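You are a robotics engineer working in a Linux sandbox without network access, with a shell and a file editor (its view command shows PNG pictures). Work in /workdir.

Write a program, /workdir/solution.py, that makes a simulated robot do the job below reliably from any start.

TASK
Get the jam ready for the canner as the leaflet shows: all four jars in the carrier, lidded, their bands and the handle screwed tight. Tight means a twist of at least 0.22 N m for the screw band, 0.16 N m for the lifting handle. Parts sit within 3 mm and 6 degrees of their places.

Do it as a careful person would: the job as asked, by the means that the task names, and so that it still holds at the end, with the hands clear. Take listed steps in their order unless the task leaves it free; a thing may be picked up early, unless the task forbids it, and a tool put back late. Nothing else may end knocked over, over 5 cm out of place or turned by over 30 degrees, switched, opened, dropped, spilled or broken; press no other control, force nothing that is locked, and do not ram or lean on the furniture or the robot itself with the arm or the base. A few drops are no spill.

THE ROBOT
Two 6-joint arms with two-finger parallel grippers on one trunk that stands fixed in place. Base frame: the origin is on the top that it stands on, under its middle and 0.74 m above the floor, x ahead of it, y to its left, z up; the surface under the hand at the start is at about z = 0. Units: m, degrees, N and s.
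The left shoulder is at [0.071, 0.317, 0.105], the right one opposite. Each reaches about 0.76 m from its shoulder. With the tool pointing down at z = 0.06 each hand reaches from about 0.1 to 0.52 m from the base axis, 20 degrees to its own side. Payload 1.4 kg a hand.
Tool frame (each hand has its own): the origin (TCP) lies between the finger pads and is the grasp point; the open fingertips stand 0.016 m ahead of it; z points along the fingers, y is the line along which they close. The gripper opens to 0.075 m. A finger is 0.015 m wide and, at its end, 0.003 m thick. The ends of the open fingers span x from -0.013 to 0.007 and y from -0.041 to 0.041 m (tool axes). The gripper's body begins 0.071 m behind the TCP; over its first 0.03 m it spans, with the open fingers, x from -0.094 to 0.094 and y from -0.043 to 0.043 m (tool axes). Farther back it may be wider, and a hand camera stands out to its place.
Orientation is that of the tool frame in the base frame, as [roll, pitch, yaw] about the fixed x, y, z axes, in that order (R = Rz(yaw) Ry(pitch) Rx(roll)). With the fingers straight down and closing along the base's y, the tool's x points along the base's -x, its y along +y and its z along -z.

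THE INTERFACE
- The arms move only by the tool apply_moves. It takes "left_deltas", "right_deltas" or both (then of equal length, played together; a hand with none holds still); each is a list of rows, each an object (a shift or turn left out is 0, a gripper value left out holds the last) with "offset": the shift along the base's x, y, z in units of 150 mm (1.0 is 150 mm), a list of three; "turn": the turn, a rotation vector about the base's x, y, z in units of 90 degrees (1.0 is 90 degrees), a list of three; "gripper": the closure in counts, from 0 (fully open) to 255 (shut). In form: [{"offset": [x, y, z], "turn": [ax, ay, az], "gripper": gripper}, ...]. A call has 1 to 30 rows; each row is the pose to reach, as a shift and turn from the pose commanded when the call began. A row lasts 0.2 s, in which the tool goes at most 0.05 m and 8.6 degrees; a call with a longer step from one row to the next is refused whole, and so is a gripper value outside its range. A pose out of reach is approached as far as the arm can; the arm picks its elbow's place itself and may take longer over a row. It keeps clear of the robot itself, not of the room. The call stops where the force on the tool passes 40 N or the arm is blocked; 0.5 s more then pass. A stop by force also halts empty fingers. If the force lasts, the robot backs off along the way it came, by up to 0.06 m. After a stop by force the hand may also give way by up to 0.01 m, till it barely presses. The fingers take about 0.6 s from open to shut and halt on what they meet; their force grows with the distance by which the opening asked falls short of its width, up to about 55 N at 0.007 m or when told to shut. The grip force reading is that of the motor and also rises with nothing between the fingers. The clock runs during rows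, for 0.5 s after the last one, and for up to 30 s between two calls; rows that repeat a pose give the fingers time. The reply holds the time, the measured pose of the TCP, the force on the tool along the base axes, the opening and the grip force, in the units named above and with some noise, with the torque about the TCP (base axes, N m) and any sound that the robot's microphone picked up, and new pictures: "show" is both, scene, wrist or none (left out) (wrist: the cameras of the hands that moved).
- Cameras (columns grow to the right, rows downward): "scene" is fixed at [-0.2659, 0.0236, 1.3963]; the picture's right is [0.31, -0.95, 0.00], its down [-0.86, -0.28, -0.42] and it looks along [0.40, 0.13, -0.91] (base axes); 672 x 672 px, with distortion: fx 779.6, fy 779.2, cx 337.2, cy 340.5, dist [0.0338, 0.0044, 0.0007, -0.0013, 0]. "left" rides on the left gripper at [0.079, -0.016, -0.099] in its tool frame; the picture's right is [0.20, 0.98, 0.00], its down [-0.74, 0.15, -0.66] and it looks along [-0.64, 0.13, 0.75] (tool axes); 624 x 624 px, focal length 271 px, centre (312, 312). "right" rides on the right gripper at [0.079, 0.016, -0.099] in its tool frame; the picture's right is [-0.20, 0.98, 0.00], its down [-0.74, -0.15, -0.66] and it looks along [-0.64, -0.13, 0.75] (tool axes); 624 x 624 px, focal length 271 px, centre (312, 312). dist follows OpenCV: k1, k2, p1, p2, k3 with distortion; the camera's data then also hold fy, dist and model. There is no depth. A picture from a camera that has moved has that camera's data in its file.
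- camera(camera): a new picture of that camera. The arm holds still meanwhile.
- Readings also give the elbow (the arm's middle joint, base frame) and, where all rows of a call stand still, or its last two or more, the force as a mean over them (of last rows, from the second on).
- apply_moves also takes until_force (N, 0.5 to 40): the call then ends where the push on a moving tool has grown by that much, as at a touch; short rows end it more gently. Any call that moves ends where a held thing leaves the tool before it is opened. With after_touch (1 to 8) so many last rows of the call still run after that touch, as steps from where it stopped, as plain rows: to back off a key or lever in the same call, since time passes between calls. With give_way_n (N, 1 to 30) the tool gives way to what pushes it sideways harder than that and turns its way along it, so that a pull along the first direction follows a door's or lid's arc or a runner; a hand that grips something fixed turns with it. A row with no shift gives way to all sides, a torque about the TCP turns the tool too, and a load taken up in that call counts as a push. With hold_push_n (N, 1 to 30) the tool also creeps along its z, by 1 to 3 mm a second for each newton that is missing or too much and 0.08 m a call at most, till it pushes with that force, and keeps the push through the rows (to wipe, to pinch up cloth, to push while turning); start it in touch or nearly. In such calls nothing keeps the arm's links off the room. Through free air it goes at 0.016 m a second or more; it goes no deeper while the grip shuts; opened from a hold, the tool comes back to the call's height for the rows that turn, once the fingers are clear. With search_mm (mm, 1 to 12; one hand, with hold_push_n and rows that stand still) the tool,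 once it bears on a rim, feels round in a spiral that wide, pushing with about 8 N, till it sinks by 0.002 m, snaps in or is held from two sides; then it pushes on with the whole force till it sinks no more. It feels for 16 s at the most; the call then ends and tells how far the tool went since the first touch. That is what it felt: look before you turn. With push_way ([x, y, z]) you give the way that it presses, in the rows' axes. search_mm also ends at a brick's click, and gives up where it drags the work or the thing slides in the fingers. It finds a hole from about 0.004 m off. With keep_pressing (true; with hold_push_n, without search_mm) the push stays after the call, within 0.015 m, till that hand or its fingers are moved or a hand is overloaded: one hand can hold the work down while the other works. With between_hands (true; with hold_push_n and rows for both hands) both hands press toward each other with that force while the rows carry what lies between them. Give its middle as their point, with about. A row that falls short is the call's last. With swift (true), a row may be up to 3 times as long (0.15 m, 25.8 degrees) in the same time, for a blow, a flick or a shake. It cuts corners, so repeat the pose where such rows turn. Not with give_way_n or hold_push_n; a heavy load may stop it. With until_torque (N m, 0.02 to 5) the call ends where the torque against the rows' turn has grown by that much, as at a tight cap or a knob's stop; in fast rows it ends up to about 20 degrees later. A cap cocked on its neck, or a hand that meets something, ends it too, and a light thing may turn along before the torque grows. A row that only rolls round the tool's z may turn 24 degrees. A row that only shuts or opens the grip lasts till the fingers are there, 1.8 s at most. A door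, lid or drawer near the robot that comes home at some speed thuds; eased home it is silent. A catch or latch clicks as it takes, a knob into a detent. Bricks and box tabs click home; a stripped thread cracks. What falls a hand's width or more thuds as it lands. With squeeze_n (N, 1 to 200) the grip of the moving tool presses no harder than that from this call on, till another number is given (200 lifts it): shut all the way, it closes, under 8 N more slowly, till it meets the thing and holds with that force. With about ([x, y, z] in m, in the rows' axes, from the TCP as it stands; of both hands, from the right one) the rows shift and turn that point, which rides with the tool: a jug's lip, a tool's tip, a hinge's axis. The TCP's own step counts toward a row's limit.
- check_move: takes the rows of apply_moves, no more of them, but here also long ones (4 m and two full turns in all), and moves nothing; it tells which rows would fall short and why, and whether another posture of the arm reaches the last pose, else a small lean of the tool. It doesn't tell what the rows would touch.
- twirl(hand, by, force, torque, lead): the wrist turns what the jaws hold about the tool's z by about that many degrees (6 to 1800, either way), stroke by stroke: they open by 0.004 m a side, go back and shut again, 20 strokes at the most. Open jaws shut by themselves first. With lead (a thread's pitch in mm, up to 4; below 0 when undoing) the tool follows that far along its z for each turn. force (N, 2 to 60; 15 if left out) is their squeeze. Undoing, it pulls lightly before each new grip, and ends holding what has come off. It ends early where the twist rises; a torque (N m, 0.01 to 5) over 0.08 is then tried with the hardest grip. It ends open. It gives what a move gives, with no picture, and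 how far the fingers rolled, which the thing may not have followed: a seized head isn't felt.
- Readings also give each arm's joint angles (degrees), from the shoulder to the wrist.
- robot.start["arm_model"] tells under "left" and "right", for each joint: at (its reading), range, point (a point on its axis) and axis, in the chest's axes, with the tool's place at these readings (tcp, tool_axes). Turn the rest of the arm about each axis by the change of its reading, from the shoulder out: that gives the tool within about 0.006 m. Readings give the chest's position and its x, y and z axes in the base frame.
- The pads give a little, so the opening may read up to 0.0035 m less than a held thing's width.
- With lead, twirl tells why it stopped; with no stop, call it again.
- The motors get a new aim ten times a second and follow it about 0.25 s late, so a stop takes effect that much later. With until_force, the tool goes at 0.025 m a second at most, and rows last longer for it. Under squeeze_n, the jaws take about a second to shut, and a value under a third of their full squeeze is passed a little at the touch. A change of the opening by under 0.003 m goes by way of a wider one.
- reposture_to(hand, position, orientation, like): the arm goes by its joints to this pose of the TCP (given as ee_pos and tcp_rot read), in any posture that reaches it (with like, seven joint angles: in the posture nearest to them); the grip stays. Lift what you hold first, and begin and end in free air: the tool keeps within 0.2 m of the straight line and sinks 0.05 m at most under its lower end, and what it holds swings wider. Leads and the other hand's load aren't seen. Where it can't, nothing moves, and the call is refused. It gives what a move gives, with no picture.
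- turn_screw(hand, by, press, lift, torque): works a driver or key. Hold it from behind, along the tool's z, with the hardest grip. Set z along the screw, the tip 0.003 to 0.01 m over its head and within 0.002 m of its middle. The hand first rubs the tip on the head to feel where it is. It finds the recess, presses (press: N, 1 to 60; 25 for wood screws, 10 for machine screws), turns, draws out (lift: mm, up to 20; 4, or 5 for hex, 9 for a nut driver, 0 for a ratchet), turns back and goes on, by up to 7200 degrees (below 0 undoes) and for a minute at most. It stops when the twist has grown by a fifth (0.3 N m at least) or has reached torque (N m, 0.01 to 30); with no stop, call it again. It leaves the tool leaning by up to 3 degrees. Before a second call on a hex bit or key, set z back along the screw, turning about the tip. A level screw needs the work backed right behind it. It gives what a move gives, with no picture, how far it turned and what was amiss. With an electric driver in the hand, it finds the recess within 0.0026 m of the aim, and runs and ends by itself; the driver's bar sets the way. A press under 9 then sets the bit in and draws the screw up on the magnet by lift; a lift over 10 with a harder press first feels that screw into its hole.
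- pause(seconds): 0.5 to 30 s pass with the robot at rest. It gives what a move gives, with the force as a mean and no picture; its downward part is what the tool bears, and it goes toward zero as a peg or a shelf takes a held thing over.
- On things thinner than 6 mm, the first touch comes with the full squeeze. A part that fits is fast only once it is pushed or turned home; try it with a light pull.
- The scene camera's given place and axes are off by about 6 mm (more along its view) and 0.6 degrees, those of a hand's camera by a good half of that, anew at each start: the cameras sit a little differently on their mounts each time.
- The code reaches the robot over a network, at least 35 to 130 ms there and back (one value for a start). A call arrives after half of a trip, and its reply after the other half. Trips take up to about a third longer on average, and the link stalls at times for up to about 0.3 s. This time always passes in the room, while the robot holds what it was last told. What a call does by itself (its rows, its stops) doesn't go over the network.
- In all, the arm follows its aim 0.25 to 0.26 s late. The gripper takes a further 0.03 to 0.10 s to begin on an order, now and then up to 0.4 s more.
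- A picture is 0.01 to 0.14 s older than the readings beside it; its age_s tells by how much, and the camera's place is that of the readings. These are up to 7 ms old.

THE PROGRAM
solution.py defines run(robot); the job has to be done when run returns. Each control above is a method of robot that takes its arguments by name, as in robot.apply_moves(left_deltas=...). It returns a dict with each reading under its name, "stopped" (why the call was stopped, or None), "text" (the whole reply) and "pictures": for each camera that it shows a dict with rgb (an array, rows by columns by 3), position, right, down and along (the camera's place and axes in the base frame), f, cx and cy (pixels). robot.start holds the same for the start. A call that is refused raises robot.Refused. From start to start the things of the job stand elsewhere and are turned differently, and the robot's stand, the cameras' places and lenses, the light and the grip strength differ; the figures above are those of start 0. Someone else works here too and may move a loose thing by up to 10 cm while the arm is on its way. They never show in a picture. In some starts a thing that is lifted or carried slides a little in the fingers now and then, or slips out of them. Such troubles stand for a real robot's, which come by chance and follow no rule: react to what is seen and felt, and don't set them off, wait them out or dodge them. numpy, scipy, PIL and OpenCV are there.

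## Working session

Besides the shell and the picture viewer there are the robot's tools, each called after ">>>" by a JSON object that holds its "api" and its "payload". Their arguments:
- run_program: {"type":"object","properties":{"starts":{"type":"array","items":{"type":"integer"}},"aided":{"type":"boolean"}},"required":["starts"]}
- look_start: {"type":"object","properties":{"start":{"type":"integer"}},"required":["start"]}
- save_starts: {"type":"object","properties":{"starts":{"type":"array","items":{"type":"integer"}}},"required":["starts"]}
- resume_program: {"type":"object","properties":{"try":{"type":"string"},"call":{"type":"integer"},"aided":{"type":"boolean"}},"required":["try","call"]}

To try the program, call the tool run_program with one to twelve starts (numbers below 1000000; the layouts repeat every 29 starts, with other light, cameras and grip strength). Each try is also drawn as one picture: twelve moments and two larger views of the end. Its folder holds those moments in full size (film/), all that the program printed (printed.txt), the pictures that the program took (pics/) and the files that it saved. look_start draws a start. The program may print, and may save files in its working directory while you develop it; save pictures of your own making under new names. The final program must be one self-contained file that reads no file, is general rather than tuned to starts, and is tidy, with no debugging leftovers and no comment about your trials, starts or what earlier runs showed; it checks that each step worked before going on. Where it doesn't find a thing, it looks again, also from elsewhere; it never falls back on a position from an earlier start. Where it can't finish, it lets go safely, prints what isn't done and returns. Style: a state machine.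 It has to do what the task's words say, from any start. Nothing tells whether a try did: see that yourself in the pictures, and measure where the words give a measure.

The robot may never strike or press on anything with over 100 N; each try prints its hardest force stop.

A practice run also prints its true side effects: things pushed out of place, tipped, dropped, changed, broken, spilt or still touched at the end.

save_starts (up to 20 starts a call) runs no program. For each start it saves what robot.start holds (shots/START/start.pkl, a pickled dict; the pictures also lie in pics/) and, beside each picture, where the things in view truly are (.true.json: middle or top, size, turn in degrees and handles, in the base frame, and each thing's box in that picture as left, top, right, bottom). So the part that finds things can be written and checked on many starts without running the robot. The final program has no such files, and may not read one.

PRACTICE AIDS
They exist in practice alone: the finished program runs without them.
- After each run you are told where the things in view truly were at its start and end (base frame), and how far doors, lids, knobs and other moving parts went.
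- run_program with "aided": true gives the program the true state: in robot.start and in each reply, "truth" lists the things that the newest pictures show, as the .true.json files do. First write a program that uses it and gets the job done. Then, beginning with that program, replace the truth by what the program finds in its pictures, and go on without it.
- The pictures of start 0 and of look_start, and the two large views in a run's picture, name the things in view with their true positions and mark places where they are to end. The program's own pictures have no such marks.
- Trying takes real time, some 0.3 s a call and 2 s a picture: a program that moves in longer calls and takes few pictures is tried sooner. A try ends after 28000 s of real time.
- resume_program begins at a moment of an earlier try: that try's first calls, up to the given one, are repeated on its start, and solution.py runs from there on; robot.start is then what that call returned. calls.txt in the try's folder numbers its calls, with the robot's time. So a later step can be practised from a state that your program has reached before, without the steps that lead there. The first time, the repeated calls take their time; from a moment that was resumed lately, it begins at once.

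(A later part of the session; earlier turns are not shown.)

```bash
cd /workdir/dev && cat s/f_job.py
```

```text
# ---------------------------------------------------------------- the job

MOST_ATTEMPTS, MOST_TROUBLES, MOST_ERRANDS = 4, 30, 70
MOST_IDLE_TWIST = 0.25
STILL_ROWS = 4      # the arm comes to rest before a picture


class Job:
    """The state machine: each state is a method that returns the next one."""

    def __init__(self, robot):
        self.robot, self.world = robot, World(robot)
        self.planner = Planner(self.world)
        self.errand, self.active, self.doubts = None, None, []
        self.troubles = self.errands = self.surveys = self.given_up = 0

    def run(self):
        state = self.start
        while state:
            try:
                state = state()
            except (Trouble, self.robot.Refused) as trouble:
                print(f"{state.__name__}: {trouble}")
                self.troubles += 1
                self.planner.liked_roll = rad([0, 50, -50][self.troubles % 3])
                state = self.recover if self.troubles < MOST_TROUBLES + 2 * MOST_ATTEMPTS else self.report

    # -- moving and looking

    def travel(self, arm, stance, **options):
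        """Go to a stance by a clear route; the other arm makes way first."""
        world = self.world
        if self.active not in (None, arm):
            self.park()
        self.active = arm
        way = self.planner.route(arm, stance_of(arm, *arm.pose()), stance, world.held and (world.held, *world.in_hand()))
        if way is None:
            raise Trouble(f"no clear route for the {arm.name} arm")
        world.belief.loosen(arm.errors[6:9], [0.0004] * 3)
        return arm.follow(way, **options)

    def park(self):
        self.travel(self.active, np.array([0.25, rad(65) * self.active.side, 0.24, 0, rad(25)]))
        self.active = None

    def observe(self, arm, reply):
        view = View(arm, reply["pictures"][arm.name])
        self.world.find_carrier(view)
        if self.world.carrier_seen_in and not self.world.held:
            self.world.map_table(view)
        return view

    def look_from(self, arm, stance):
        return self.observe(arm, self.travel(arm, stance, hold=STILL_ROWS, show="wrist"))

    def rise(self, arm, height, **options):
        """Go straight up by that much, or as far as the arm reaches, and look."""
        stance = stance_of(arm, *arm.pose())
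        pose = pose_of(arm, raised(arm, stance, stance[2] + height, spare=-0.5))
        return self.observe(arm, arm.line(*pose, hold=STILL_ROWS, show="wrist", **options))

    def lookouts(self, roll):
        """Stances from which the two hands see the whole table."""
        for arm in sorted(self.world.arms, key=lambda arm: arm is not self.active):
            for radius, angle in ((0.2, -60), (0.55, -45), (0.55, 0), (0.2, 0), (0.2, 60), (0.55, 45)):
                yield arm, self.planner.lookout(arm, arm.base + polar(radius, rad(angle) * arm.side), roll, height=0.25)

    def pose_for(self, foot, turned=0.0):
        """The tool's pose that has the held part upright with its foot there, and turned on clockwise by that much."""
        offset, turn = self.world.in_hand()
        axes = about(2, self.errand.place_heading - turned) @ turn.T
        return foot - axes @ offset, axes

    def holds(self, arm, kind):
        return abs(arm.width - 2 * kind.radius + 0.001) < 0.004

    def shut_on(self, arm, kind, squeeze):
        arm.shut(squeeze)
        if not self.holds(arm, kind):
            raise Trouble(f"the jaws didn't close on the {kind.name}")

    def give_up(self, errand, doubt):
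        """Leave a part on its seat as it is, and go on with the others."""
        self.doubts.append(f"a {errand.thing.kind.name} {doubt}")
        self.world.seated[errand.thing.kind].add(errand.seat)
        return self.choose

    def turn(self, angle, press=0.0, side=0.0, pace=rad(5)):
        """Turn the hand clockwise about the seated part's axis; with a press, that screws the part on."""
        errand, arm, kind = self.errand, self.errand.arm, self.errand.thing.kind
        height = max(kind.rest - kind.thread.pitch * errand.turned / rad(360), kind.home)
        foot = at(self.planner.target(errand), self.world.carried(*arm.pose())[0][2] if press else height)
        path = arm.joints(*self.pose_for(foot, np.linspace(0, angle, int(abs(angle) / pace) + 2 if angle else 6)[1:]))
        errand.place_heading -= angle
        errand.turned += max(angle, 0) if press else 0
        arm.follow(path, seat_wrench(arm, kind, path[-1], press, side), hold=0)

    # -- states: finding things

    def start(self):
        for arm in self.world.arms:
            position, _ = arm.pose()
            arm.line(at(position, 0.21), attitude(bearing(position - arm.base), rad(25)))
        for self.active in self.world.arms:
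            self.park()
        return self.seek_carrier

    def seek_carrier(self):
        for roll in rad([0, 50, -50]):
            for arm, stance in self.lookouts(roll):
                self.world.find_carrier(View(arm, self.travel(arm, stance, hold=STILL_ROWS, show="wrist")["pictures"][arm.name]))
                if self.world.carrier_seen_in:
                    return self.calibrate
        print("The carrier is nowhere to be seen.")
        return self.finish

    def calibrate(self):
        """Each hand looks at the carrier from several sides, which shows the errors of its arm."""
        for arm in sorted(self.world.arms, key=lambda arm: span(self.world.centre() - arm.base)):
            for roll, lean in ((0, None), (65, None), (0, rad(34)), (-65, None), (0, rad(9))):
                reply = self.travel(arm, self.planner.lookout(arm, self.world.centre(), rad(roll), lean), hold=STILL_ROWS, show="wrist")
                self.world.find_carrier(View(arm, reply["pictures"][arm.name]))
        if not self.world.attuned:
            raise Trouble("the carrier's dots weren't made out")
        return self.survey

    def survey(self):
        """Look the table over; while parts are missing, again from other sides."""
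        for roll in rad([0, 55, -55]):
            for arm, stance in self.lookouts(roll):
                self.look_from(arm, stance)
                if self.surveys and not self.world.missing():
                    return self.choose
            self.surveys += 1
            self.world.find_leaflet()
            if not self.world.missing():
                break
        self.given_up = self.world.missing()
        return self.choose

    def choose(self):
        kind = next((kind for kind in PARTS if self.world.empty_seats(kind)), None)
        self.errand, self.errands = None, self.errands + 1
        if kind is None or self.troubles >= MOST_TROUBLES or self.errands > MOST_ERRANDS:
            return self.finish
        if self.world.missing() > self.given_up:
            return self.survey
        self.errand = self.planner.errand(kind)
        if self.errand is None:
            print(f"No {kind.name} is in sight and within reach.")
            return self.finish
        return self.approach

    # -- states: one errand

    def approach(self):
        """Go over the part and look, as it may have been moved; go lower and look till two looks agree."""
        errand, world = self.errand, self.world
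        arm, thing, kind = errand.arm, errand.thing, errand.thing.kind
        planned = world.foot(thing)
        arm.open(opening(kind))
        for low in (False, True, True, True):
            foot = world.foot(thing)
            position, axes = grip_pose(kind, foot + UP * clear_of(kind), errand.pick_heading, errand.lean)
            world.belief.loosen(thing.index, [0.003, 0.003])
            if low:
                view = self.observe(arm, arm.line(position, axes, hold=STILL_ROWS, show="wrist"))
            else:
                view = self.look_from(arm, raised(arm, stance_of(arm, position, axes), max(0.165, position[2] + 0.04)))
            if thing.seen_in is not view:
                world.forget(thing)
                if world.missing() > self.given_up:
                    raise Trouble(f"the {kind.name} isn't where it was")
                return self.choose
            if span(world.foot(thing) - planned) > 0.012 or not self.planner.can_grip(errand):
                return self.choose
            if low and span(world.foot(thing) - foot) < 0.003:
                break
        return self.grasp

    def grasp(self):
        errand, world = self.errand, self.world
        arm, kind = errand.arm, errand.thing.kind
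        position, axes = grip_pose(kind, world.foot(errand.thing), errand.pick_heading, errand.lean)
        arm.settle(position + UP * clear_of(kind), axes, (0.002, 0.002, 0.005))
        arm.line(position, axes, step=0.008)
        arm.settle(position, axes, (0.0012, 0.0012, 0.0015))
        self.shut_on(arm, kind, kind.squeeze)
        world.take(arm, errand.thing)
        return self.regrip if errand.turned else self.lift

    def lift(self):
        arm, kind = self.errand.arm, self.world.held
        self.world.find_held(self.rise(arm, LIFT, step=0.005, wrench=[0, 0, kind.weight, 0, 0, 0]))
        return self.carry

    def carry(self):
        errand, world, arm, planned = self.errand, self.world, self.errand.arm, self.planner.target(self.errand)
        view = self.look_from(arm, stance_of(arm, *self.pose_for(planned + UP * errand.hover())))
        if not self.holds(arm, world.held):
            raise Trouble(f"the {world.held.name} has left the hand")
        world.find_held(view)
        unseen = errand.seat is not None and not errand.attempts and not world.dots_seen(view)
        if unseen or span(self.planner.target(errand) - planned) > 0.012:
            raise Trouble("the carrier isn't seen where it was")
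        return self.place

    def place(self):
        """Set the part down with a light press; its height tells whether it has gone in.

        After a miss, aim a little nearer or farther, the way in which the camera judges least well.
        """
        errand, world, arm = self.errand, self.world, self.errand.arm
        target = self.planner.target(errand) + polar((0, 0, 0.002, -0.002)[errand.misses % 4], errand.place_heading)
        above = self.pose_for(target + UP * (errand.hover() - 0.007))
        arm.line(*above, step=0.004)
        arm.settle(*above, (0.0007, 0.0007, 0.003) if errand.spot is None else (0.003,) * 3)
        arm.line(*self.pose_for(target + UP * (errand.hover() - 0.013)), step=0.003, hold=0)
        arm.line(*self.pose_for(target - UP * 0.001), step=0.003, rows=3, wrench=[0, 0, -3, 0, 0, 0])
        if errand.spot is None and world.carried(*arm.pose())[0][2] > target[2] + 0.005:
            errand.misses += 1
            raise Trouble(f"the {world.held.name} doesn't go in")
        return self.engage if errand.stroke else self.release

    def engage(self):
        """Turn the part back on its thread to where the stroke begins, and grip it hard."""
        errand = self.errand
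        self.turn(min(errand.place_heading - errand.stroke[0], 0), press=3)
        self.shut_on(errand.arm, errand.thing.kind, 200)
        return self.screw

    def screw(self):
        """One stroke of the free run."""
        errand, thread = self.errand, self.errand.thing.kind.thread
        self.turn(0, thread.press)
        self.turn(min(errand.place_heading - errand.stroke[1], errand.run_left()), thread.press)
        self.turn(0)
        return self.tug

    def tug(self):
        """The handle would topple if let go before its thread has caught: try it with a light pull."""
        errand, arm = self.errand, self.errand.arm
        if errand.thing.kind is HANDLE and not errand.caught:
            position, axes = arm.pose()
            arm.line(position + UP * 0.007, axes, step=0.003)
            if arm.pose()[0][2] > position[2] + 0.004:
                errand.turned, errand.misses = 0.0, errand.misses + 1
                raise Trouble("the handle's thread hasn't caught")
            errand.caught = True
            self.turn(0)
        return self.regrip

    def regrip(self):
        """Open, go back to where the next stroke begins and grip again."""
        errand, arm, kind = self.errand, self.errand.arm, self.errand.thing.kind
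        firm = errand.run_left() < 3 * STEP
        arm.open(opening(kind))
        self.world.hold(kind, UP * kind.pad, errand.lean)
        self.turn(errand.place_heading - (errand.firm_stroke if firm else errand.stroke)[0], pace=rad(7))
        self.shut_on(arm, kind, 200)
        return self.tighten if firm else self.screw

    def tighten(self):
        """One firm stroke, in short steps. In the first one the part still runs freely, which shows what the twist
        reads by itself at each heading; the part is tight once the twist stays well over that."""
        errand, arm, thread = self.errand, self.errand.arm, self.errand.thing.kind.thread
        load, rises, tight = (1 - 0.04 * errand.attempts) * np.array([thread.firm_press, errand.side]), [], False
        self.turn(0, *load * 2 / 3)
        while errand.place_heading - errand.firm_stroke[1] > STEP / 2 and not tight:
            self.turn(STEP, *load, pace=rad(3.5))
            rises.append(arm.moment[2] - errand.idle_twists.setdefault(len(rises), min(arm.moment[2], MOST_IDLE_TWIST)))
            tight = max(sum(rises[-3:]) / 3, rises[-1] / 1.7) >= thread.tight
        self.turn(0)
        self.world.belief.loosen(self.world.carrier, CREEP / 2)
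        if not tight and errand.turned < thread.free_run + rad(400):
            return self.regrip
        if not tight:
            self.doubts.append(f"a {errand.thing.kind.name} may not be screwed tight")
        return self.release

    def release(self):
        errand, arm = self.errand, self.errand.arm
        errand.let_go, self.world.held = True, None
        arm.line(*arm.pose(), rows=2, wrench=np.zeros(6))
        arm.open(opening(errand.thing.kind))
        return self.check

    def check(self):
        """Draw the hand up and see that the part sits straight on its seat; in doubt, look from other sides too."""
        errand, arm, kind = self.errand, self.errand.arm, self.errand.thing.kind
        view, shifts = self.rise(arm, clear_of(kind) + 0.015, step=0.01), []
        if errand.seat is None:
            return self.choose
        for roll in (None, 50, -50):
            if roll:
                view = self.look_from(arm, self.planner.lookout(arm, self.planner.target(errand), rad(roll)))
            foot = at(self.planner.target(errand), kind.home)
            if errand.turned or view.shows(kind, foot):
                shifts.append(view.askew(kind, foot))
                if shifts[-1] is None:
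                    self.world.seated[kind].add(errand.seat)
                    return self.choose
        print(f"The {kind.name} {'sits crooked' if shifts else 'is not'} on its seat.")
        if not shifts:
            return self.choose
        errand.thing = Thing(kind, self.world.belief.add((foot + shifts[0])[:2], [0.002, 0.002]), level=kind.home)
        return self.refit if errand.attempts < MOST_ATTEMPTS else self.give_up(errand, "may sit crooked")

    # -- states: when something is amiss, and the end

    def refit(self):
        """Go back to a part that sits crooked, to place it anew or to screw it on further."""
        errand, arm, kind = self.errand, self.errand.arm, self.errand.thing.kind
        errand.pick_heading, errand.let_go = errand.place_heading, False
        errand.attempts += 1
        over = grip_pose(kind, self.world.foot(errand.thing) + UP * clear_of(kind), errand.pick_heading, errand.lean)
        self.look_from(arm, stance_of(arm, *over))
        return self.grasp

    def recover(self):
        """After a trouble: screw on, or try again with the part in the hand, or put it down, or look for it."""
        errand, world = self.errand, self.world
        if errand is None or self.active is not errand.arm:
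            if self.active:
                self.rise(self.active, 0.02)
            return self.finish if self.troubles >= MOST_TROUBLES else self.choose if world.attuned else self.seek_carrier
        arm, kind = errand.arm, errand.thing.kind
        errand.attempts += 1
        self.planner.setbacks[kind, arm, errand.lean] += 1
        hopeful = errand.attempts < MOST_ATTEMPTS * (2 if kind.thread else 1) and self.troubles < MOST_TROUBLES
        if world.held and errand.turned:
            short = wrap(heading_and_lean(arm.pose()[1])[0] - errand.place_heading)
            errand.place_heading, errand.turned = errand.place_heading + short, errand.turned - max(short, 0)
            if hopeful:
                return self.tug
        elif world.held and self.holds(arm, kind):
            view = self.rise(arm, errand.hover(), step=0.005, wrench=[0, 0, kind.weight, 0, 0, 0])
            world.find_held(view)
            if hopeful and errand.seat is not None and not world.dots_seen(view):
                self.look_from(arm, self.planner.lookout(arm, world.centre(), 0.0, errand.lean, height=0.25))
            self.errand = self.planner.redirect(errand, to_seat=hopeful and errand.seat is not None)
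            return self.carry
        arm.wrench, world.held = np.zeros(6), None
        arm.open(opening(kind))
        if errand.let_go and hopeful:
            return self.check
        self.errand, below = None, at(arm.pose()[0], 0)
        self.rise(arm, clear_of(kind) + 0.015, step=0.01)
        if errand.turned:
            return self.give_up(errand, "may not be screwed tight")
        self.look_from(arm, self.planner.lookout(arm, below, self.planner.liked_roll))
        return self.choose

    def finish(self):
        self.errand = None
        if self.active:
            self.park()
        return self.report

    def report(self):
        left = [f"{len(self.world.empty_seats(kind))} {kind.name}(s) not in place"
                for kind in PARTS if self.world.empty_seats(kind)] + self.doubts
        print("Not done: " + ", ".join(left) if left else "The jam is ready for the canner.")


def run(robot):
    Job(robot).run()
```

```bash
cd /workdir/dev && cat p_tilt.py; cat dbg.py; cat rb.py; cat runs.txt; cat ed.py; cat res.sh; cat x.py
```

```text
exec(open('p_prior.py').read())
_ai=Arm.__init__
def ai(s,robot,name,belief):
    _ai(s,robot,name,belief);s.errors=np.r_[s.errors,belief.add(rad([0,0]),rad([.6,.8]))]
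Arm.__init__=ai
def pose(s,q=None,x=None):
    e=(s.belief.x if x is None else x)[...,s.errors];q=s.q+s.slack if q is None else q
    p,a=forward(s.base,q+e[...,:6]);p=p+s.shift(e);T=about(0,e[...,15])@about(1,e[...,16]);h=forward(s.base,s.home)[0]
    return h+apply(T,p-h),T@a
Arm.pose=pose
ARM_PLAY=np.r_[ARM_PLAY,0,0]


# ================= debugging tail (development only)
import pickle,builtins,traceback,base64,zlib,os,time as _time,copy
np.set_printoptions(precision=1,suppress=True,linewidth=220)
_out=open('out.txt','w');_log=[];_T={};_G={'calls':0,'time':0,'views':[],'last':None}
def dp(*a): builtins.print(*a,file=_out,flush=True)
def print(*a): builtins.print(*a);dp('!!',*a)
TN={'jar carrier':CARRIER,'jam jar':JAR,'jar lid':LID,'screw band':BAND,'lifting handle':HANDLE}
def tr(kind,p):
    c=[t for t in (_G['last'] or {}).get('truth',[]) if TN.get(t['name']) is kind]
    if not c: return None
    t=min(c,key=lambda t:span(np.array(t['centre'])-p));f=np.array(t['centre'])-UP*{CARRIER:.013,JAR:.035,LID:.0075,BAND:.0105,HANDLE:.062}[kind]
    return (f,t['tilt'],t['yaw']) if span(f-p)<.06 else None
class Spy:
    def __init__(s,r): s.r=r;s.Refused=r.Refused;s.start=r.start
    def __getattr__(s,n):
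        def f(**k):
            _G['calls']+=1;o=getattr(s.r,n)(**k)
            if 'time' in o and 'left_ee_pos' in o: _G['time']=o['time']
            if o.get('pictures'): _G['last']=o
            _log.append((n,k,{x:v for x,v in o.items() if x!='pictures'}))
            ex=[l for l in o['text'].split('\n') if l.strip() and not l.startswith(('left_','right_','chest','time','left joints','right joints','truth','picture'))]
            if ex and not (len(ex)==1 and ex[0].startswith('stops so far')): dp('    text',_G['calls'],ex)
            return o
        return f
_V=View.__init__
def _vi(s,arm,pic):
    _V(s,arm,pic);_G['views'].append(dict(call=_G['calls'],hand=arm.name,q=s.q,width=arm.width,jpg=cv2.imencode('.png',pic['rgb'][:440])[1] if KEEP else None,f=pic['f'],truth=_G['last'].get('truth'),x=arm.belief.x.copy(),state=_G.get('state'),mount=arm.mount,table=arm.table_colour,job=_G['info']()))
View.__init__=_vi
def truth_seat(kind,n,W):
    c=tr(CARRIER,W.centre())
    if c is None: return None
    S=[at(c[0],0)+polar(0 if kind is HANDLE else .066,rad(c[2]+45+90*k)) for k in range(4)]
    return min(S,key=lambda s:span(s-W.seat(kind,n)))
def snap(job,state):
    W=job.world;keep=[(t,t.seen_in) for t in W.loose];j=copy.copy(job)
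    class P(pickle.Pickler):
        def persistent_id(s,o): return 'robot' if isinstance(o,Spy) else 'view' if isinstance(o,View) else ('kind',o.name) if isinstance(o,Kind) else ('cls',o.__name__) if isinstance(o,type) and o.__name__ in('Job','World','Arm','Belief','Planner','Errand','Thing') else None
    import io;b=io.BytesIO();P(b).dump(job)
    open(f"snap_{_G['calls']:04d}_{state}.b64",'w').write(base64.b64encode(zlib.compress(b.getvalue())).decode())
def unsnap(s,robot):
    class U(pickle.Unpickler):
        def persistent_load(s,p): return robot if p=='robot' else 'view' if p=='view' else globals()[p[1]] if p[0]=='cls' else globals()[p[1].upper()]
    import io;return U(io.BytesIO(zlib.decompress(base64.b64decode(s)))).load()
def wrap_state(name):
    f=getattr(Job,name)
    def g(s):
        _G['state']=name;W=s.world
        if name in('choose','engage','carry','tighten'): snap(s,name)
        if STOP and STOP(s,name): return None
        n=f(s);e=s.errand;m=''
        try:
            if name=='calibrate' or name=='survey':
                for a in W.arms:
                    x=W.belief.x[a.errors];sd=np.sqrt(np.diag(W.belief.cov)[a.errors]);m+=f'\n   {a.name[0]} {deg(x[:6])} {x[6:12]*1e3} sd {deg(sd[:6])} {sd[6:12]*1e3}'
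                m+=f'\n   missing {W.missing()} n {len(W.loose)} C {W.centre()*1e3} leaflet {W.leaflet and (W.leaflet[0]*1e3,deg(W.leaflet[1]))}'
            elif name=='choose' and e and n==s.approach:
                f0=W.foot(e.thing);t=s.planner.target(e);a=e.arm
                m=f'=== {e.thing.kind.name} {a.name} lean {deg(e.lean):.0f} from {f0[:2]*1e3} r{span(f0-a.base)*1e3:.0f} roll {deg(e.pick_heading-bearing(f0-a.base)):.0f} to {e.seat} {t[:2]*1e3} r{span(t-a.base)*1e3:.0f} roll {deg(e.place_heading-bearing(t-a.base)):.0f} stroke {e.stroke and deg(np.array([*e.stroke,*e.firm_stroke])-bearing(t-a.base))} {e.side} cost {e.cost:.1f}'
            elif name=='approach':
                t=tr(e.thing.kind,W.foot(e.thing));m=f'seen-true {t and (W.foot(e.thing)-t[0])*1e3}'
            elif name in('lift','carry') and W.held:
                p,R=W.carried(*e.arm.pose());t=tr(W.held,p);g=W.belief.x[W.grip]
                m=f'w {e.arm.width} grip {g[:3]*1e3} tilt {deg(g[3:5]-[0,e.lean])} sd {np.sqrt(np.diag(W.belief.cov)[W.grip[:3]])*1e3} held {_G.get("held")}'
                if t:
                    if name=='carry' and e.seat is not None and (S:=truth_seat(W.held,e.seat,W)) is not None: m+=f' REL {((p-W.seat(W.held,e.seat))-(t[0]-S))*1e3} dots {_G.get("dots") is _G["view"]} car {W.carrier_seen_in is _G["view"]}'
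                    else: m+=f' abs {(p-t[0])*1e3}'
                    m+=f' truetilt {t[1]}'
            elif name=='place' and W.held:
                m=f'off {(W.carried(*e.arm.pose())[0]-s.planner.target(e))*1e3} F {e.arm.force} -> {n.__name__}'
            elif name=='check' and e.seat is not None:
                k=e.thing.kind;p=at(s.planner.target(e),k.home);t=tr(k,p);S=truth_seat(k,e.seat,W);M=_G.pop('M',None)
                m=f'share {_G.pop("sh",None)} measured {M and (M[0]*1e3,round(float(deg(M[1])),1))} true {t and S is not None and ((t[0]-at(S,k.home))*1e3,t[1])} {yaws(s)}'
            elif name in('screw','regrip','tighten','engage'):
                m=f'turned {deg(e.turned):.0f} w {e.arm.width} '+' '.join(_G.pop('tw',[]))
            elif name=='tug': m=f'{_G.pop("ln",None)}'
            elif name=='recover': m=f'-> {n.__name__}'
        except Exception: m=traceback.format_exc()
        dp(f"[{_G['calls']} {_G['time']:.0f}s] {name}",m)
        return n
    g.__name__=name;setattr(Job,name,g)
for _n in ('start seek_carrier calibrate survey choose approach grasp lift carry place engage screw tug regrip tighten release check refit recover finish '+MORE).split(): wrap_state(_n)
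_fd=World.fit_dots
def _fd2(s,v,*a):
    r=_fd(s,v,*a)
    if r: _G['dots']=v
    return r
World.fit_dots=_fd2
_fh=World.find_held
def _fh2(s,v): _G['view']=v;r=_fh(s,v);_G['held']=r;return r
World.find_held=_fh2
def yaws(s):
    e=s.errand;k=e.thing.kind
    if not k.thread: return ''
    p=s.planner.target(e);a=tr(k,p);b=tr(JAR if k is BAND else CARRIER,p)
    return f'yaw {a and a[2]} below {b and b[2]} diff {a and b and (a[2]-b[2])%360}'
_turn=Job.turn
def _turn2(s,angle,press=0,side=0,**k):
    a=s.errand.arm;K=s.errand.thing.kind
    if YAWS and _G['state']=='tighten' and not press and 'truth' in _G['last']:
        s.robot.camera(camera=a.name);p=s.planner.target(s.errand);c=tr(CARRIER,s.world.centre());j=tr(JAR,p);S=truth_seat(K,s.errand.seat,s.world)
        _G.setdefault('tw',[]).append(yaws(s)+f' car {c and (c[0][:2]*1e3,c[2])} jar {j and S is not None and ((j[0]-S)*1e3,j[1])} gaps {deg(a.aim-a.q)}')
    _turn(s,angle,press,side,**k)
    if press>5:
        off=(s.world.carried(*a.pose())[0]-s.planner.target(s.errand))*1e3
        _G.setdefault('tw',[]).append(f'[{deg(s.errand.turned):.0f} {a.force[2]:.0f}/{span(a.force):.0f} M{a.moment[2]:.2f} z{off[2]:.0f}]')
Job.turn=_turn2
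_me=View.measure
def _me2(s,k,f): _G['M']=_me(s,k,f);return _G['M']
View.measure=_me2
_sh=View.shows
def _sh2(s,k,f): _G['sh']=round(float(s.share(s.colours[k.colour],f+UP*k.grip_height,k.radius)),2);return _sh(s,k,f)
View.shows=_sh2
_ln=Arm.line
def _ln2(s,p,R,*a,**k):
    z=s.pose()[0][2];r=_ln(s,p,R,*a,**k)
    if _G['state']=='tug': _G['ln']=(round((s.pose()[0][2]-z)*1e3,1),s.force)
    return r
Arm.line=_ln2
_settle=Arm.settle
def _settle2(s,p,R,w):
    c=_G['calls'];e0=(s.pose()[0]-p)*1e3;_settle(s,p,R,w)
    if VERB or _G['calls']-c>3: dp('     settle',e0,'->',(s.pose()[0]-p)*1e3,deg(rotvec(s.pose()[1]@R.T)),_G['calls']-c)
Arm.settle=_settle2
def run(robot):
    spy=Spy(robot);_G['last']=robot.start
    try:
        if SNAP:
            _G['calls']=CALL0;job=unsnap(SNAP,spy);job.__dict__.setdefault('doubts',[]);first=getattr(job,FIRST);job.start=first
            for a in job.world.arms: a.read(robot.start)
        else: job=Job(spy)
        _G['info']=lambda:(job.errand and job.errand.thing.kind.name,job.errand and job.errand.seat,job.world.held and job.world.held.name)
        if HOOK: HOOK(job)
        job.run()
    except Exception: dp(traceback.format_exc());raise
    finally: pickle.dump((_log,_G['views']),open('log.pkl','wb'));dp('END calls',_G['calls'],'time',_G['time'],'cpu',_time.process_time())
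# replay benchmark: all views of logged runs through the present perception.  rb.py tag run,run,... [patch.py]
import os;os.environ['OMP_NUM_THREADS']=os.environ['OPENBLAS_NUM_THREADS']='1'
exec(open('rp.py').read())
import sys,multiprocessing as mp
cv2.setNumThreads(1)
if len(sys.argv)>3: exec(open(sys.argv[3]).read())
def near(v,kind,p,lim=.06):
    T=true_of(v,kind);t=min(T,key=lambda t:norm(t[0]-p),default=None);return t if t and span(t[0]-p)<lim else None
def replay(run):
    L,V=load(run);st=dict(_st);st.update(L[0][2]);W=World(types.SimpleNamespace(start=st));R=[];vs={v['call']:v for v in V};prev=None;thing=None;car=None;lastq={}
    for call,(n,k,o) in enumerate(L,1):
        hand=k.get('hand') or next((x.split('_')[0] for x in k if x.endswith('_deltas')),None)
        if not hand: continue
        if call>int(os.environ.get('MAXCALL',9999)): break
        a=[a for a in W.arms if a.name==hand][0];v=vs.get(call)
        if v and v['job'][2] and not W.held:
            kind=globals()[v['job'][2].upper()];p=a.pose()[0];c=[t for t in W.parts(kind) if span(W.foot(t)-p)<.04]
            W.take(a,c[0] if c else Thing(kind,W.belief.add(p[:2],[.002]*2),level=kind.home*(p[2]>kind.home+.005 and kind is not HANDLE)))
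        a.read(o)
        if not v: continue
        if not v['job'][2]: W.held=None
        s=v['state'];a.mount=v['mount'];kind=v['job'][0] and globals()[v['job'][0].upper()];seat=v['job'][1]
        first=prev!=s;prev=s
        if s in('seek_carrier','calibrate','survey','carry') or s=='approach' and first or s in('check','recover') and not first: TRAVEL(W,a,lastq.get(hand)) 
        lastq[hand]=a.q
        if s=='approach':
            thing=min(W.parts(kind),key=lambda t:span(W.foot(t)-a.pose()[0]),default=None)
            if thing: W.belief.loosen(thing.index,[.003,.003])
        im=cv2.imdecode(v['jpg'],1);view=View(a,dict(rgb=np.pad(im,((0,624-len(im)),(0,0),(0,0))),f=v['f'],cx=312,cy=312))
        W.find_carrier(view)
        if W.carrier_seen_in and not W.held and s not in('seek_carrier','calibrate'): W.map_table(view)
        car=near(v,CARRIER,W.centre()) or car
        r=dict(run=run,call=call,state=s,kind=kind and kind.name,hand=hand,r=span(a.pose()[0]-a.base),lean=deg(heading_and_lean(a.pose()[1])[1]),dots=0,car=W.carrier_seen_in is view,first=first)
        if seat is not None and car:
            S=min((at(car[0],0)+polar(0 if kind is HANDLE else .066,rad(car[2]+45+90*k)) for k in range(4)),key=lambda x:span(x-a.pose()[0]))
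            seat=min(range(1 if kind is HANDLE else 4),key=lambda n:span(W.seat(kind,n)-a.pose()[0]))
        if s=='approach':
            t=near(v,kind,a.pose()[0]*[1,1,0],.04);r.update(there=t is not None,seen=bool(thing and thing.seen_in is view))
            if t and thing: r['abs']=(W.foot(thing)-t[0])*1e3
        elif W.held:
            r['found']=W.find_held(view);p,Rr=W.carried(*a.pose());t=near(v,W.held,p);r['grip']=W.belief.x[W.grip].copy();r['tilt']=deg(np.arccos(Rr[2,2]))
            if t:
                r['truetilt']=t[1];r['abs']=(p-t[0])*1e3
                if s=='carry' and seat is not None: r['rel']=((p+Rr[:,2]*W.held.height/2-UP*W.held.height/2-W.seat(kind,seat))-(t[0]-S))*1e3;r['radial']=Rr[:,0]*0+polar(1,heading_and_lean(a.pose()[1])[0])
        elif s=='check' and seat is not None:
            if first: sn=seat;St=S
            foot=at(W.seat(kind,sn),kind.home);r.update(CHECK(view,kind,foot));t=near(v,kind,foot,.02)
            r['true']=t and ((t[0]-at(St,kind.home))*1e3,t[1])
        if s in('survey','approach','check'):
            r['ghosts']=[(t.kind.name,(W.foot(t)[:2]*1e3).round()) for t in W.loose if t.seen_in is view and not near(v,t.kind,W.foot(t),.02)];r['n']=len(W.loose)
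        R.append(r)
    R[-1]['errors']=[(W.belief.x[a.errors],np.sqrt(np.diag(W.belief.cov)[a.errors])) for a in W.arms];R[-1]['nis']=NIS[:];NIS.clear()
    return R
NIS=[];_up=Belief.update
def _upd(s,index,residual,gate=np.inf,play=0.):
    x0,c0=s.x[index].copy(),s.cov[np.ix_(index,index)].copy();ok=_up(s,index,residual,gate,play)
    if gate==5:
        d=s.x[index]-x0;NIS.append(d@np.linalg.pinv(c0,rcond=1e-14,hermitian=True)@d if ok else 25)
    return ok
Belief.update=_upd
if 'TRAVEL' not in globals():
    def TRAVEL(W,a,q): W.belief.loosen(a.errors[6:9],[.0004]*3)
if 'CHECK' not in globals():
    def CHECK(view,kind,foot): return dict(shows=bool(kind.thread) or view.shows(kind,foot),crooked=view.askew(kind,foot) is not None,measure=kind in RIMS and view.measure(RIMS[kind],foot))
if __name__=='__main__':
    runs=[r if '_' in r else '024_start'+r for r in sys.argv[2].split(',')] if sys.argv[2]!='all' else [f'024_start{k}' for k in range(12)]
    R=sum(mp.Pool(2).map(replay,runs,1),[]);pickle.dump(R,open(f'/tmp/rb_{sys.argv[1]}.pkl','wb'))
    os.system(f'python rs.py {sys.argv[1]}')
031_start14,031_start15,031_start16,031_start17,031_start18,031_start20,031_start22,031_start23,031_start24,031_start34,031_start36,024_start0,024_start1,024_start2,024_start3,024_start6,024_start9,024_start10
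def sub(f,a,b):
    f='/workdir/dev/'+(f if '.' in f else {'a':'s/a_geom.py','k':'s/a2_kinds.py','b':'s/b_arm.py','c':'s/c_view.py','d':'s/d_world.py','e':'s/e_plan.py','f':'s/f_job.py'}[f])
    s=open(f).read();assert s.count(a)==1,(f,s.count(a),a);open(f,'w').write(s.replace(a,b))
#!/bin/bash
# res.sh RUN CALL STATE [extra.py]: build a program that goes on from that snapshot
cd /workdir/dev
f=$(printf "../runs/$1/snap_%04d_$3.b64" $2)
{ echo "SNAP='$(cat $f)';FIRST='$3';CALL0=$2;VERB=False;YAWS=True"; [ -n "$4" ] && cat $4; } > xr.py
./build.sh dev xr.py
VERB=True;YAWS=True
```

```bash
cd /workdir/dev && cat p_prior.py; cat rs.py; cat /tmp/an.py; cat mock.py; cat p_dbg.py; cat draw.sh; cat p_draw.py; cat vs.py; cat rp.py
```

```text
import inspect
_fh=World.find_held;_fd=World.fit_dots;PR={}
def fd(s,view,marks,fewest):
    r=_fd(s,view,marks,fewest)
    if r and len(marks.points)>=10: PR[id(s),view.arm.name]=(s.belief.x[view.arm.errors].copy(),view.q.copy())
    return r
World.fit_dots=fd
def fh(s,view):
    r=_fh(s,view);fr=inspect.currentframe()
    while fr.f_code.co_name!='replay': fr=fr.f_back
    L=fr.f_locals;a=view.arm
    if r and (id(s),a.name) in PR:
        x=s.belief.x.copy();x[a.errors],q0=PR[id(s),a.name]
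        p,R=s.carried(*a.pose(None,x));t=near(L['v'],s.held,p)
        if t: L['r'].update(prior=(p-t[0])*1e3,q=a.q.copy(),q0=q0,base=a.base,now=(s.carried(*a.pose())[0]-t[0])*1e3,p=p,slack=a.slack.copy(),x=x[a.errors])
    return r
World.find_held=fh
import pickle,sys,numpy as np
np.set_printoptions(precision=1,suppress=True,linewidth=200)
R=pickle.load(open(f'/tmp/rb_{sys.argv[1]}.pkl','rb'));nm=lambda r:f"{r['run'].replace('024_start','')}:{r['call']}"
for k in('jar','lid','band','handle'):
    A=[r for r in R if r['kind']==k and 'rel' in r and abs(r['rel'][2])<15]
    if not A: continue
    E=np.array([[r['rel']@r['radial'],np.cross(r['radial'],r['rel'])[2],r['rel'][2]] for r in A]);h=np.hypot(E[:,0],E[:,1])
    print(k,len(A),'mean',E.mean(0),'sd',E.std(0),'rms xy %.2f'%np.sqrt((h**2).mean()),'worst',[(nm(A[i]),round(float(h[i]),1)) for i in np.argsort(-h)[:5]])
    H=[r for r in R if r['kind']==k and 'found' in r];print('    not found',[nm(r) for r in H if not r['found']],'tilt off',[(nm(r),round(float(r['tilt']),1),r['truetilt']) for r in H if 'truetilt' in r and abs(r['tilt']-r['truetilt'])>2.5])
print('no carrier',[nm(r) for r in R if 'rel' in r and not r['car']])
print('unseen',[(nm(r),r['kind']) for r in R if r['state']=='approach' and r['there'] and not r['seen']])
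print('ghosts',[(nm(r),r['ghosts']) for r in R if r.get('ghosts')])
C=[r for r in R if 'shows' in r and r['true']]
print('check alarms',[(nm(r),r['kind'],bool(r['shows']),bool(r['crooked']),r['true'][1]) for r in C if not r['shows'] or r['crooked'] and r['kind']!='jar' or r['true'][1]>4])

N=np.concatenate([r['nis'] for r in R if 'nis' in r]);print('fits',len(N),'mean step^2 %.2f'%N.mean(),'gated',(N==25).sum())
X=np.array([x for r in R for x,sd in r.get('errors',[])]);u=np.r_[[57.3]*6,[1e3]*6,[57.3]*(X.shape[1]-12)];print('errors mean',(X*u).mean(0),'\n sd',(X*u).std(0))
G=np.array([r['grip'][:3]*1e3-[0,0,dict(jar=4,lid=12.5,band=8,handle=4)[r['kind']]] for r in R if r['state']=='lift' and 'grip' in r]);print('grip',G.mean(0),G.std(0))
if len(sys.argv)>2:
    for r in R:
        for x,sd in r.get('errors',[]): print(r['run'][4:],np.degrees(x[:6]),x[6:12]*1e3,np.degrees(x[15:]),np.degrees(sd[15:]))
import pickle,sys,numpy as np
exec(open('/workdir/dev/s/a_geom.py').read())
np.set_printoptions(precision=1,suppress=True,linewidth=200)
R=[r for r in pickle.load(open(f'/tmp/rb_{sys.argv[1]}.pkl','rb')) if 'prior' in r and r['state']=='lift' and abs(r['prior']).max()<25 and r['p'][2]<.04]
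print(len(R))
def rt(r,k):
    u=polar(1,r['q'][0]);e=r[k];return np.array([e@u,np.cross(u,e)[2],e[2]])
E=np.array([rt(r,'prior') for r in R]);N=np.array([rt(r,'now') for r in R]);rr=np.array([r['r'] for r in R]);q1=deg(np.array([r['q'][0] for r in R]))
for lo,hi in((0,.2),(.2,.27),(.27,.34),(.34,.4),(.4,.45),(.45,.6)):
    m=(rr>lo)&(rr<=hi);print(lo,hi,m.sum(),'prior',E[m].mean(0),E[m].std(0),'now',N[m].mean(0),N[m].std(0))
for lo,hi in((-130,-70),(-70,-45),(-45,-20),(-20,20),(20,45),(45,70),(70,130)):
    m=(q1>lo)&(q1<=hi);print(lo,hi,m.sum(),E[m].mean(0),E[m].std(0))
for i in np.argsort(-abs(E[:,2]))[:25]: r=R[i];print(r['run'],r['call'],r['kind'],r['hand'],'r%.0f'%(r['r']*1e3),deg(r['q']),'from',deg(r['q0'][:1]),E[i],N[i])
# flow test of the state machine on an ideal fake robot, perception stubbed, with injected stops
import sys,random,collections
sys.argv,ARGS=sys.argv[:1],sys.argv[1:]
exec(open('pl1.py').read().split("if __name__")[0]);exec(open('s/f_job.py').read())
class Fake:
    class Refused(Exception): pass
    def __init__(s,p):
        s.start=st;s.p=p;s.n=0;s.w={h:.075 for h in('left','right')}
        s.pose={h:(np.array(st[h+'_ee_pos']),Rotation.from_euler('xyz',st[h+'_tcp_rot'],degrees=True).as_matrix()) for h in('left','right')}
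        s.cmd=dict(s.pose)
    def reply(s,stop=None):
        o=dict(st);o.update(stopped=stop,text='');e=s.job.errand
        for h,(p,R) in s.pose.items():
            o[h+'_ee_pos']=list(p);o[h+'_tcp_rot']=list(Rotation.from_matrix(R).as_euler('xyz',degrees=True));o[h+'_grip_width']=s.w[h]
            o[h+'_moment']=[0,0,.45 if e and e.thing.kind.thread and e.turned>e.thing.kind.thread.free_run+1 else .05];o[h+'_ft_force']=[0,0,30]
        return o
    def reposture_to(s,hand,**k): s.cmd[hand]=s.pose[hand];return s.reply()
    def apply_moves(s,show='none',squeeze_n=None,**k):
        (h,rows),=k.items();h=h.split('_')[0];s.n+=1;p,R=s.cmd[h];assert len(rows)<=30;lp,lR=p,R
        for r in rows:
            P,RR=p+np.array(r['offset'])*.15,rot(np.array(r['turn'])*rad(90))@R
            if norm(P-lp)>.05 or norm(rotvec(RR@lR.T))>rad(8.6): raise s.Refused('step')
            lp,lR=P,RR
            if 'gripper' in r: s.w[h]=max(.075*(1-r['gripper']/255),2*s.job.errand.thing.kind.radius-.001 if r['gripper']==255 else 0)
        s.cmd[h]=lp,lR;a=[a for a in s.job.world.arms if a.name==h][0];q=inverse(a.base,lp,lR)-a.strain(a.q,a.wrench);d=q-a.q
        s.pose[h]=forward(a.base,a.q+np.sign(d)*np.maximum(abs(d)-friction_lag(a.base,q,d),0))
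        if random.random()<s.p:
            if random.random()<.15 and s.job.world.held and not s.job.errand.turned:
                s.w[h]=0;W=s.job.world;W.loose.append(s.job.errand.thing)
            return s.reply('force')
        return s.reply()
class V:
    def __init__(s,arm,pic): pass
    def shows(s,k,f): return True
    def askew(s,k,f): return np.array([.003,0,0]) if k in RIMS and random.random()<PC else None
View=V
def fc(s,v): s.carrier_seen_in=v;s.attuned=set(s.arms)
def mt(s,v):
    for t in s.loose: t.seen_in=v
World.find_carrier=fc;World.map_table=mt;World.find_held=lambda s,v:True;World.find_leaflet=lambda s:None
_rel=Job.release
def release(s):
    e=s.errand
    if e.seat is None: s.world.loose.append(Thing(e.thing.kind,s.world.belief.add(e.spot[:2],[0,0])))
    return _rel(s)
Job.release=release
k,p,PC=int(ARGS[0]),float(ARGS[1]),float(ARGS[2]);random.seed(int(ARGS[3]) if len(ARGS)>3 else 0)
r=Fake(p);j=Job(r);j.world=world_of(k);j.planner.world=j.world;r.job=j
for a in j.world.arms: a.robot=r
C=collections.Counter()
for n in 'choose approach grasp lift carry place engage screw tug regrip tighten release check refit recover finish'.split():
    def w(n,f=getattr(Job,n)):
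        def g(s):
            C[n]+=1
            if n=='tug': s.errand.caught=s.errand.caught or random.random()<.6
            return f(s)
        g.__name__=n;setattr(Job,n,g)
    w(n)
j.run();print(r.n,dict(C))
import os
if os.environ.get('P'): exec(open(os.environ['P']).read())
LO,HI=map(int,os.environ['RANGE'].split(','));_c=[0];_rd=Arm.read
_fit=World.fit
def fit(s,view,marks,index,pose,play=None):
    import inspect;fr=inspect.currentframe();call=None;names=[]
    while fr:
        names.append(fr.f_code.co_name)
        if fr.f_code.co_name=='replay': call=fr.f_locals['call'];st=fr.f_locals['s']
        fr=fr.f_back
    a=view.arm;b=s.belief.x.copy();p0=a.pose()[0];ok=_fit(s,view,marks,index,pose,play)
    if LO<=call<=HI: print(call,st,a.name[0],names[1:3],len(marks.points),round(marks.noise,1),ok,'step2 %.1f'%NIS[-1],'hand',(a.pose()[0]-p0)*1e3,'thing',b[index]*1e3,(s.belief.x-b)[index]*1e3)
    return ok
World.fit=fit
#!/bin/bash
# draw.sh run lo hi [cols]
cd /workdir/dev; rm -rf /tmp/d; RANGE=$2,$3 MAXCALL=$3 python rb.py d $1 p_draw.py >/dev/null 2>/tmp/err.txt
python - <<P
import cv2,glob,numpy as np
I=[cv2.imread(f) for f in sorted(glob.glob('/tmp/d/*.png'))][:12];c=${4:-3};I+=[I[0]*0]*(-len(I)%c)
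cv2.imwrite('/tmp/m0.png',np.vstack([np.hstack(I[i:i+c]) for i in range(0,len(I),c)]))
P
import os,inspect
LO,HI=map(int,os.environ['RANGE'].split(','));_fit=World.fit;os.makedirs('/tmp/d',exist_ok=True);_n=[0]
def fit(s,view,marks,index,pose,play=None):
    fr=inspect.currentframe();names=[]
    while fr.f_code.co_name!='replay': names.append(fr.f_code.co_name);fr=fr.f_back
    call,im,run=fr.f_locals['call'],fr.f_locals['im'],fr.f_locals['run']
    def proj():
        f,R=pose(s.belief.x[None]);R=R[0] if R.ndim==3 else R
        return view.project(f[0]+marks.points@R.T)
    P0=proj();ok=_fit(s,view,marks,index,pose,play);P1=proj()
    if LO<=call<=HI and (span(pose(s.belief.x[None])[0][0]-view.arm.pose()[0])<float(os.environ.get('NEAR',.05))):
        M=P1+(marks.offsets-(P1*marks.normals).sum(1))[:,None]*marks.normals
        c=(P1.min(0)+P1.max(0))/2;h=int(max(np.ptp(P1,axis=0).max()*.65,40));x0,y0=(c-h).astype(int);k=500/(2*h)
        big=cv2.resize(np.pad(im,((400,600),(400,400),(0,0)))[y0+400:y0+400+2*h,x0+400:x0+400+2*h],(500,500),interpolation=cv2.INTER_CUBIC)
        for P,col in((P0,(0,0,255)),(P1,(255,255,0)),(M,(255,0,255))):
            for q in P: cv2.circle(big,tuple(((q-[x0,y0]+.5)*k).astype(int)),2,col,-1)
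        cv2.putText(big,f'{run[9:]}:{call} {names[1]} {ok} n{marks.noise:.1f}',(3,14),0,.5,(255,255,0),1,cv2.LINE_AA);_n[0]+=1
        cv2.imwrite(f'/tmp/d/{run}_{call:04d}_{_n[0]:03d}.png',big[...,::-1])
    return ok
World.fit=fit
# vs.py run_start call,call,... cols size : contact sheet of logged views
import pickle,sys,cv2,numpy as np
from sheet import sheet
L,V=pickle.load(open(f'/workdir/runs/{sys.argv[1]}/log.pkl','rb'))
want=sys.argv[2].split(',')
S=[v for v in V if str(v['call']) in want or v['state'] in want]
ims=[np.pad(cv2.imdecode(v['jpg'],1),((0,184),(0,0),(0,0))) for v in S][:int(sys.argv[5]) if len(sys.argv)>5 else 99]
cols=int(sys.argv[3]);size=int(sys.argv[4]);h=size*440//624
W=np.zeros(((len(ims)+cols-1)//cols*h,cols*size,3),np.uint8)
for i,(im,v) in enumerate(zip(ims,S)):
    im=cv2.resize(im[:440],(size,h),interpolation=cv2.INTER_AREA if size<624 else cv2.INTER_CUBIC);cv2.putText(im,f"{v['call']} {v['state']}",(4,14),0,.45,(255,255,0),1,cv2.LINE_AA)
    W[i//cols*h:(i//cols+1)*h,i%cols*size:(i%cols+1)*size]=im
cv2.imwrite('/tmp/m0.png',W[...,::-1])
# helpers to replay logged views offline
exec(open('lib.py').read())
import pickle,types,base64,zlib,io,glob
_st=pickle.load(open('/workdir/shots/0/start.pkl','rb'))
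def load(run): return pickle.load(open(f'/workdir/runs/{run}/log.pkl','rb'))
def job_at(run,call):
    f=[f for f in sorted(glob.glob(f'/workdir/runs/{run}/snap_*')) if int(f.split('snap_')[1][:4])<=call][-1]
    class U(pickle.Unpickler):
        def persistent_load(s,p): return None if p=='robot' else 'view' if p=='view' else globals()[p[1]] if p[0]=='cls' else globals()[p[1].upper()]
    return U(io.BytesIO(zlib.decompress(base64.b64decode(open(f).read())))).load()
def view_of(W,v):
    a=[a for a in W.arms if a.name==v['hand']][0];a.q=v['q'];a.slack=np.zeros(6);a.width=v['width'];a.mount=v['mount'];a.table_colour=v['table']
    im=cv2.imdecode(v['jpg'],1);im=np.pad(im,((0,624-len(im)),(0,0),(0,0)))
    return View(a,dict(rgb=im,f=v['f'],cx=312,cy=312)),im
def true_of(v,kind):
    return [(np.array(t['centre'])-UP*{CARRIER:.013,JAR:.035,LID:.0075,BAND:.0105,HANDLE:.062}[kind],t['tilt'],t['yaw']) for t in v['truth'] if TN.get(t['name']) is kind]
```

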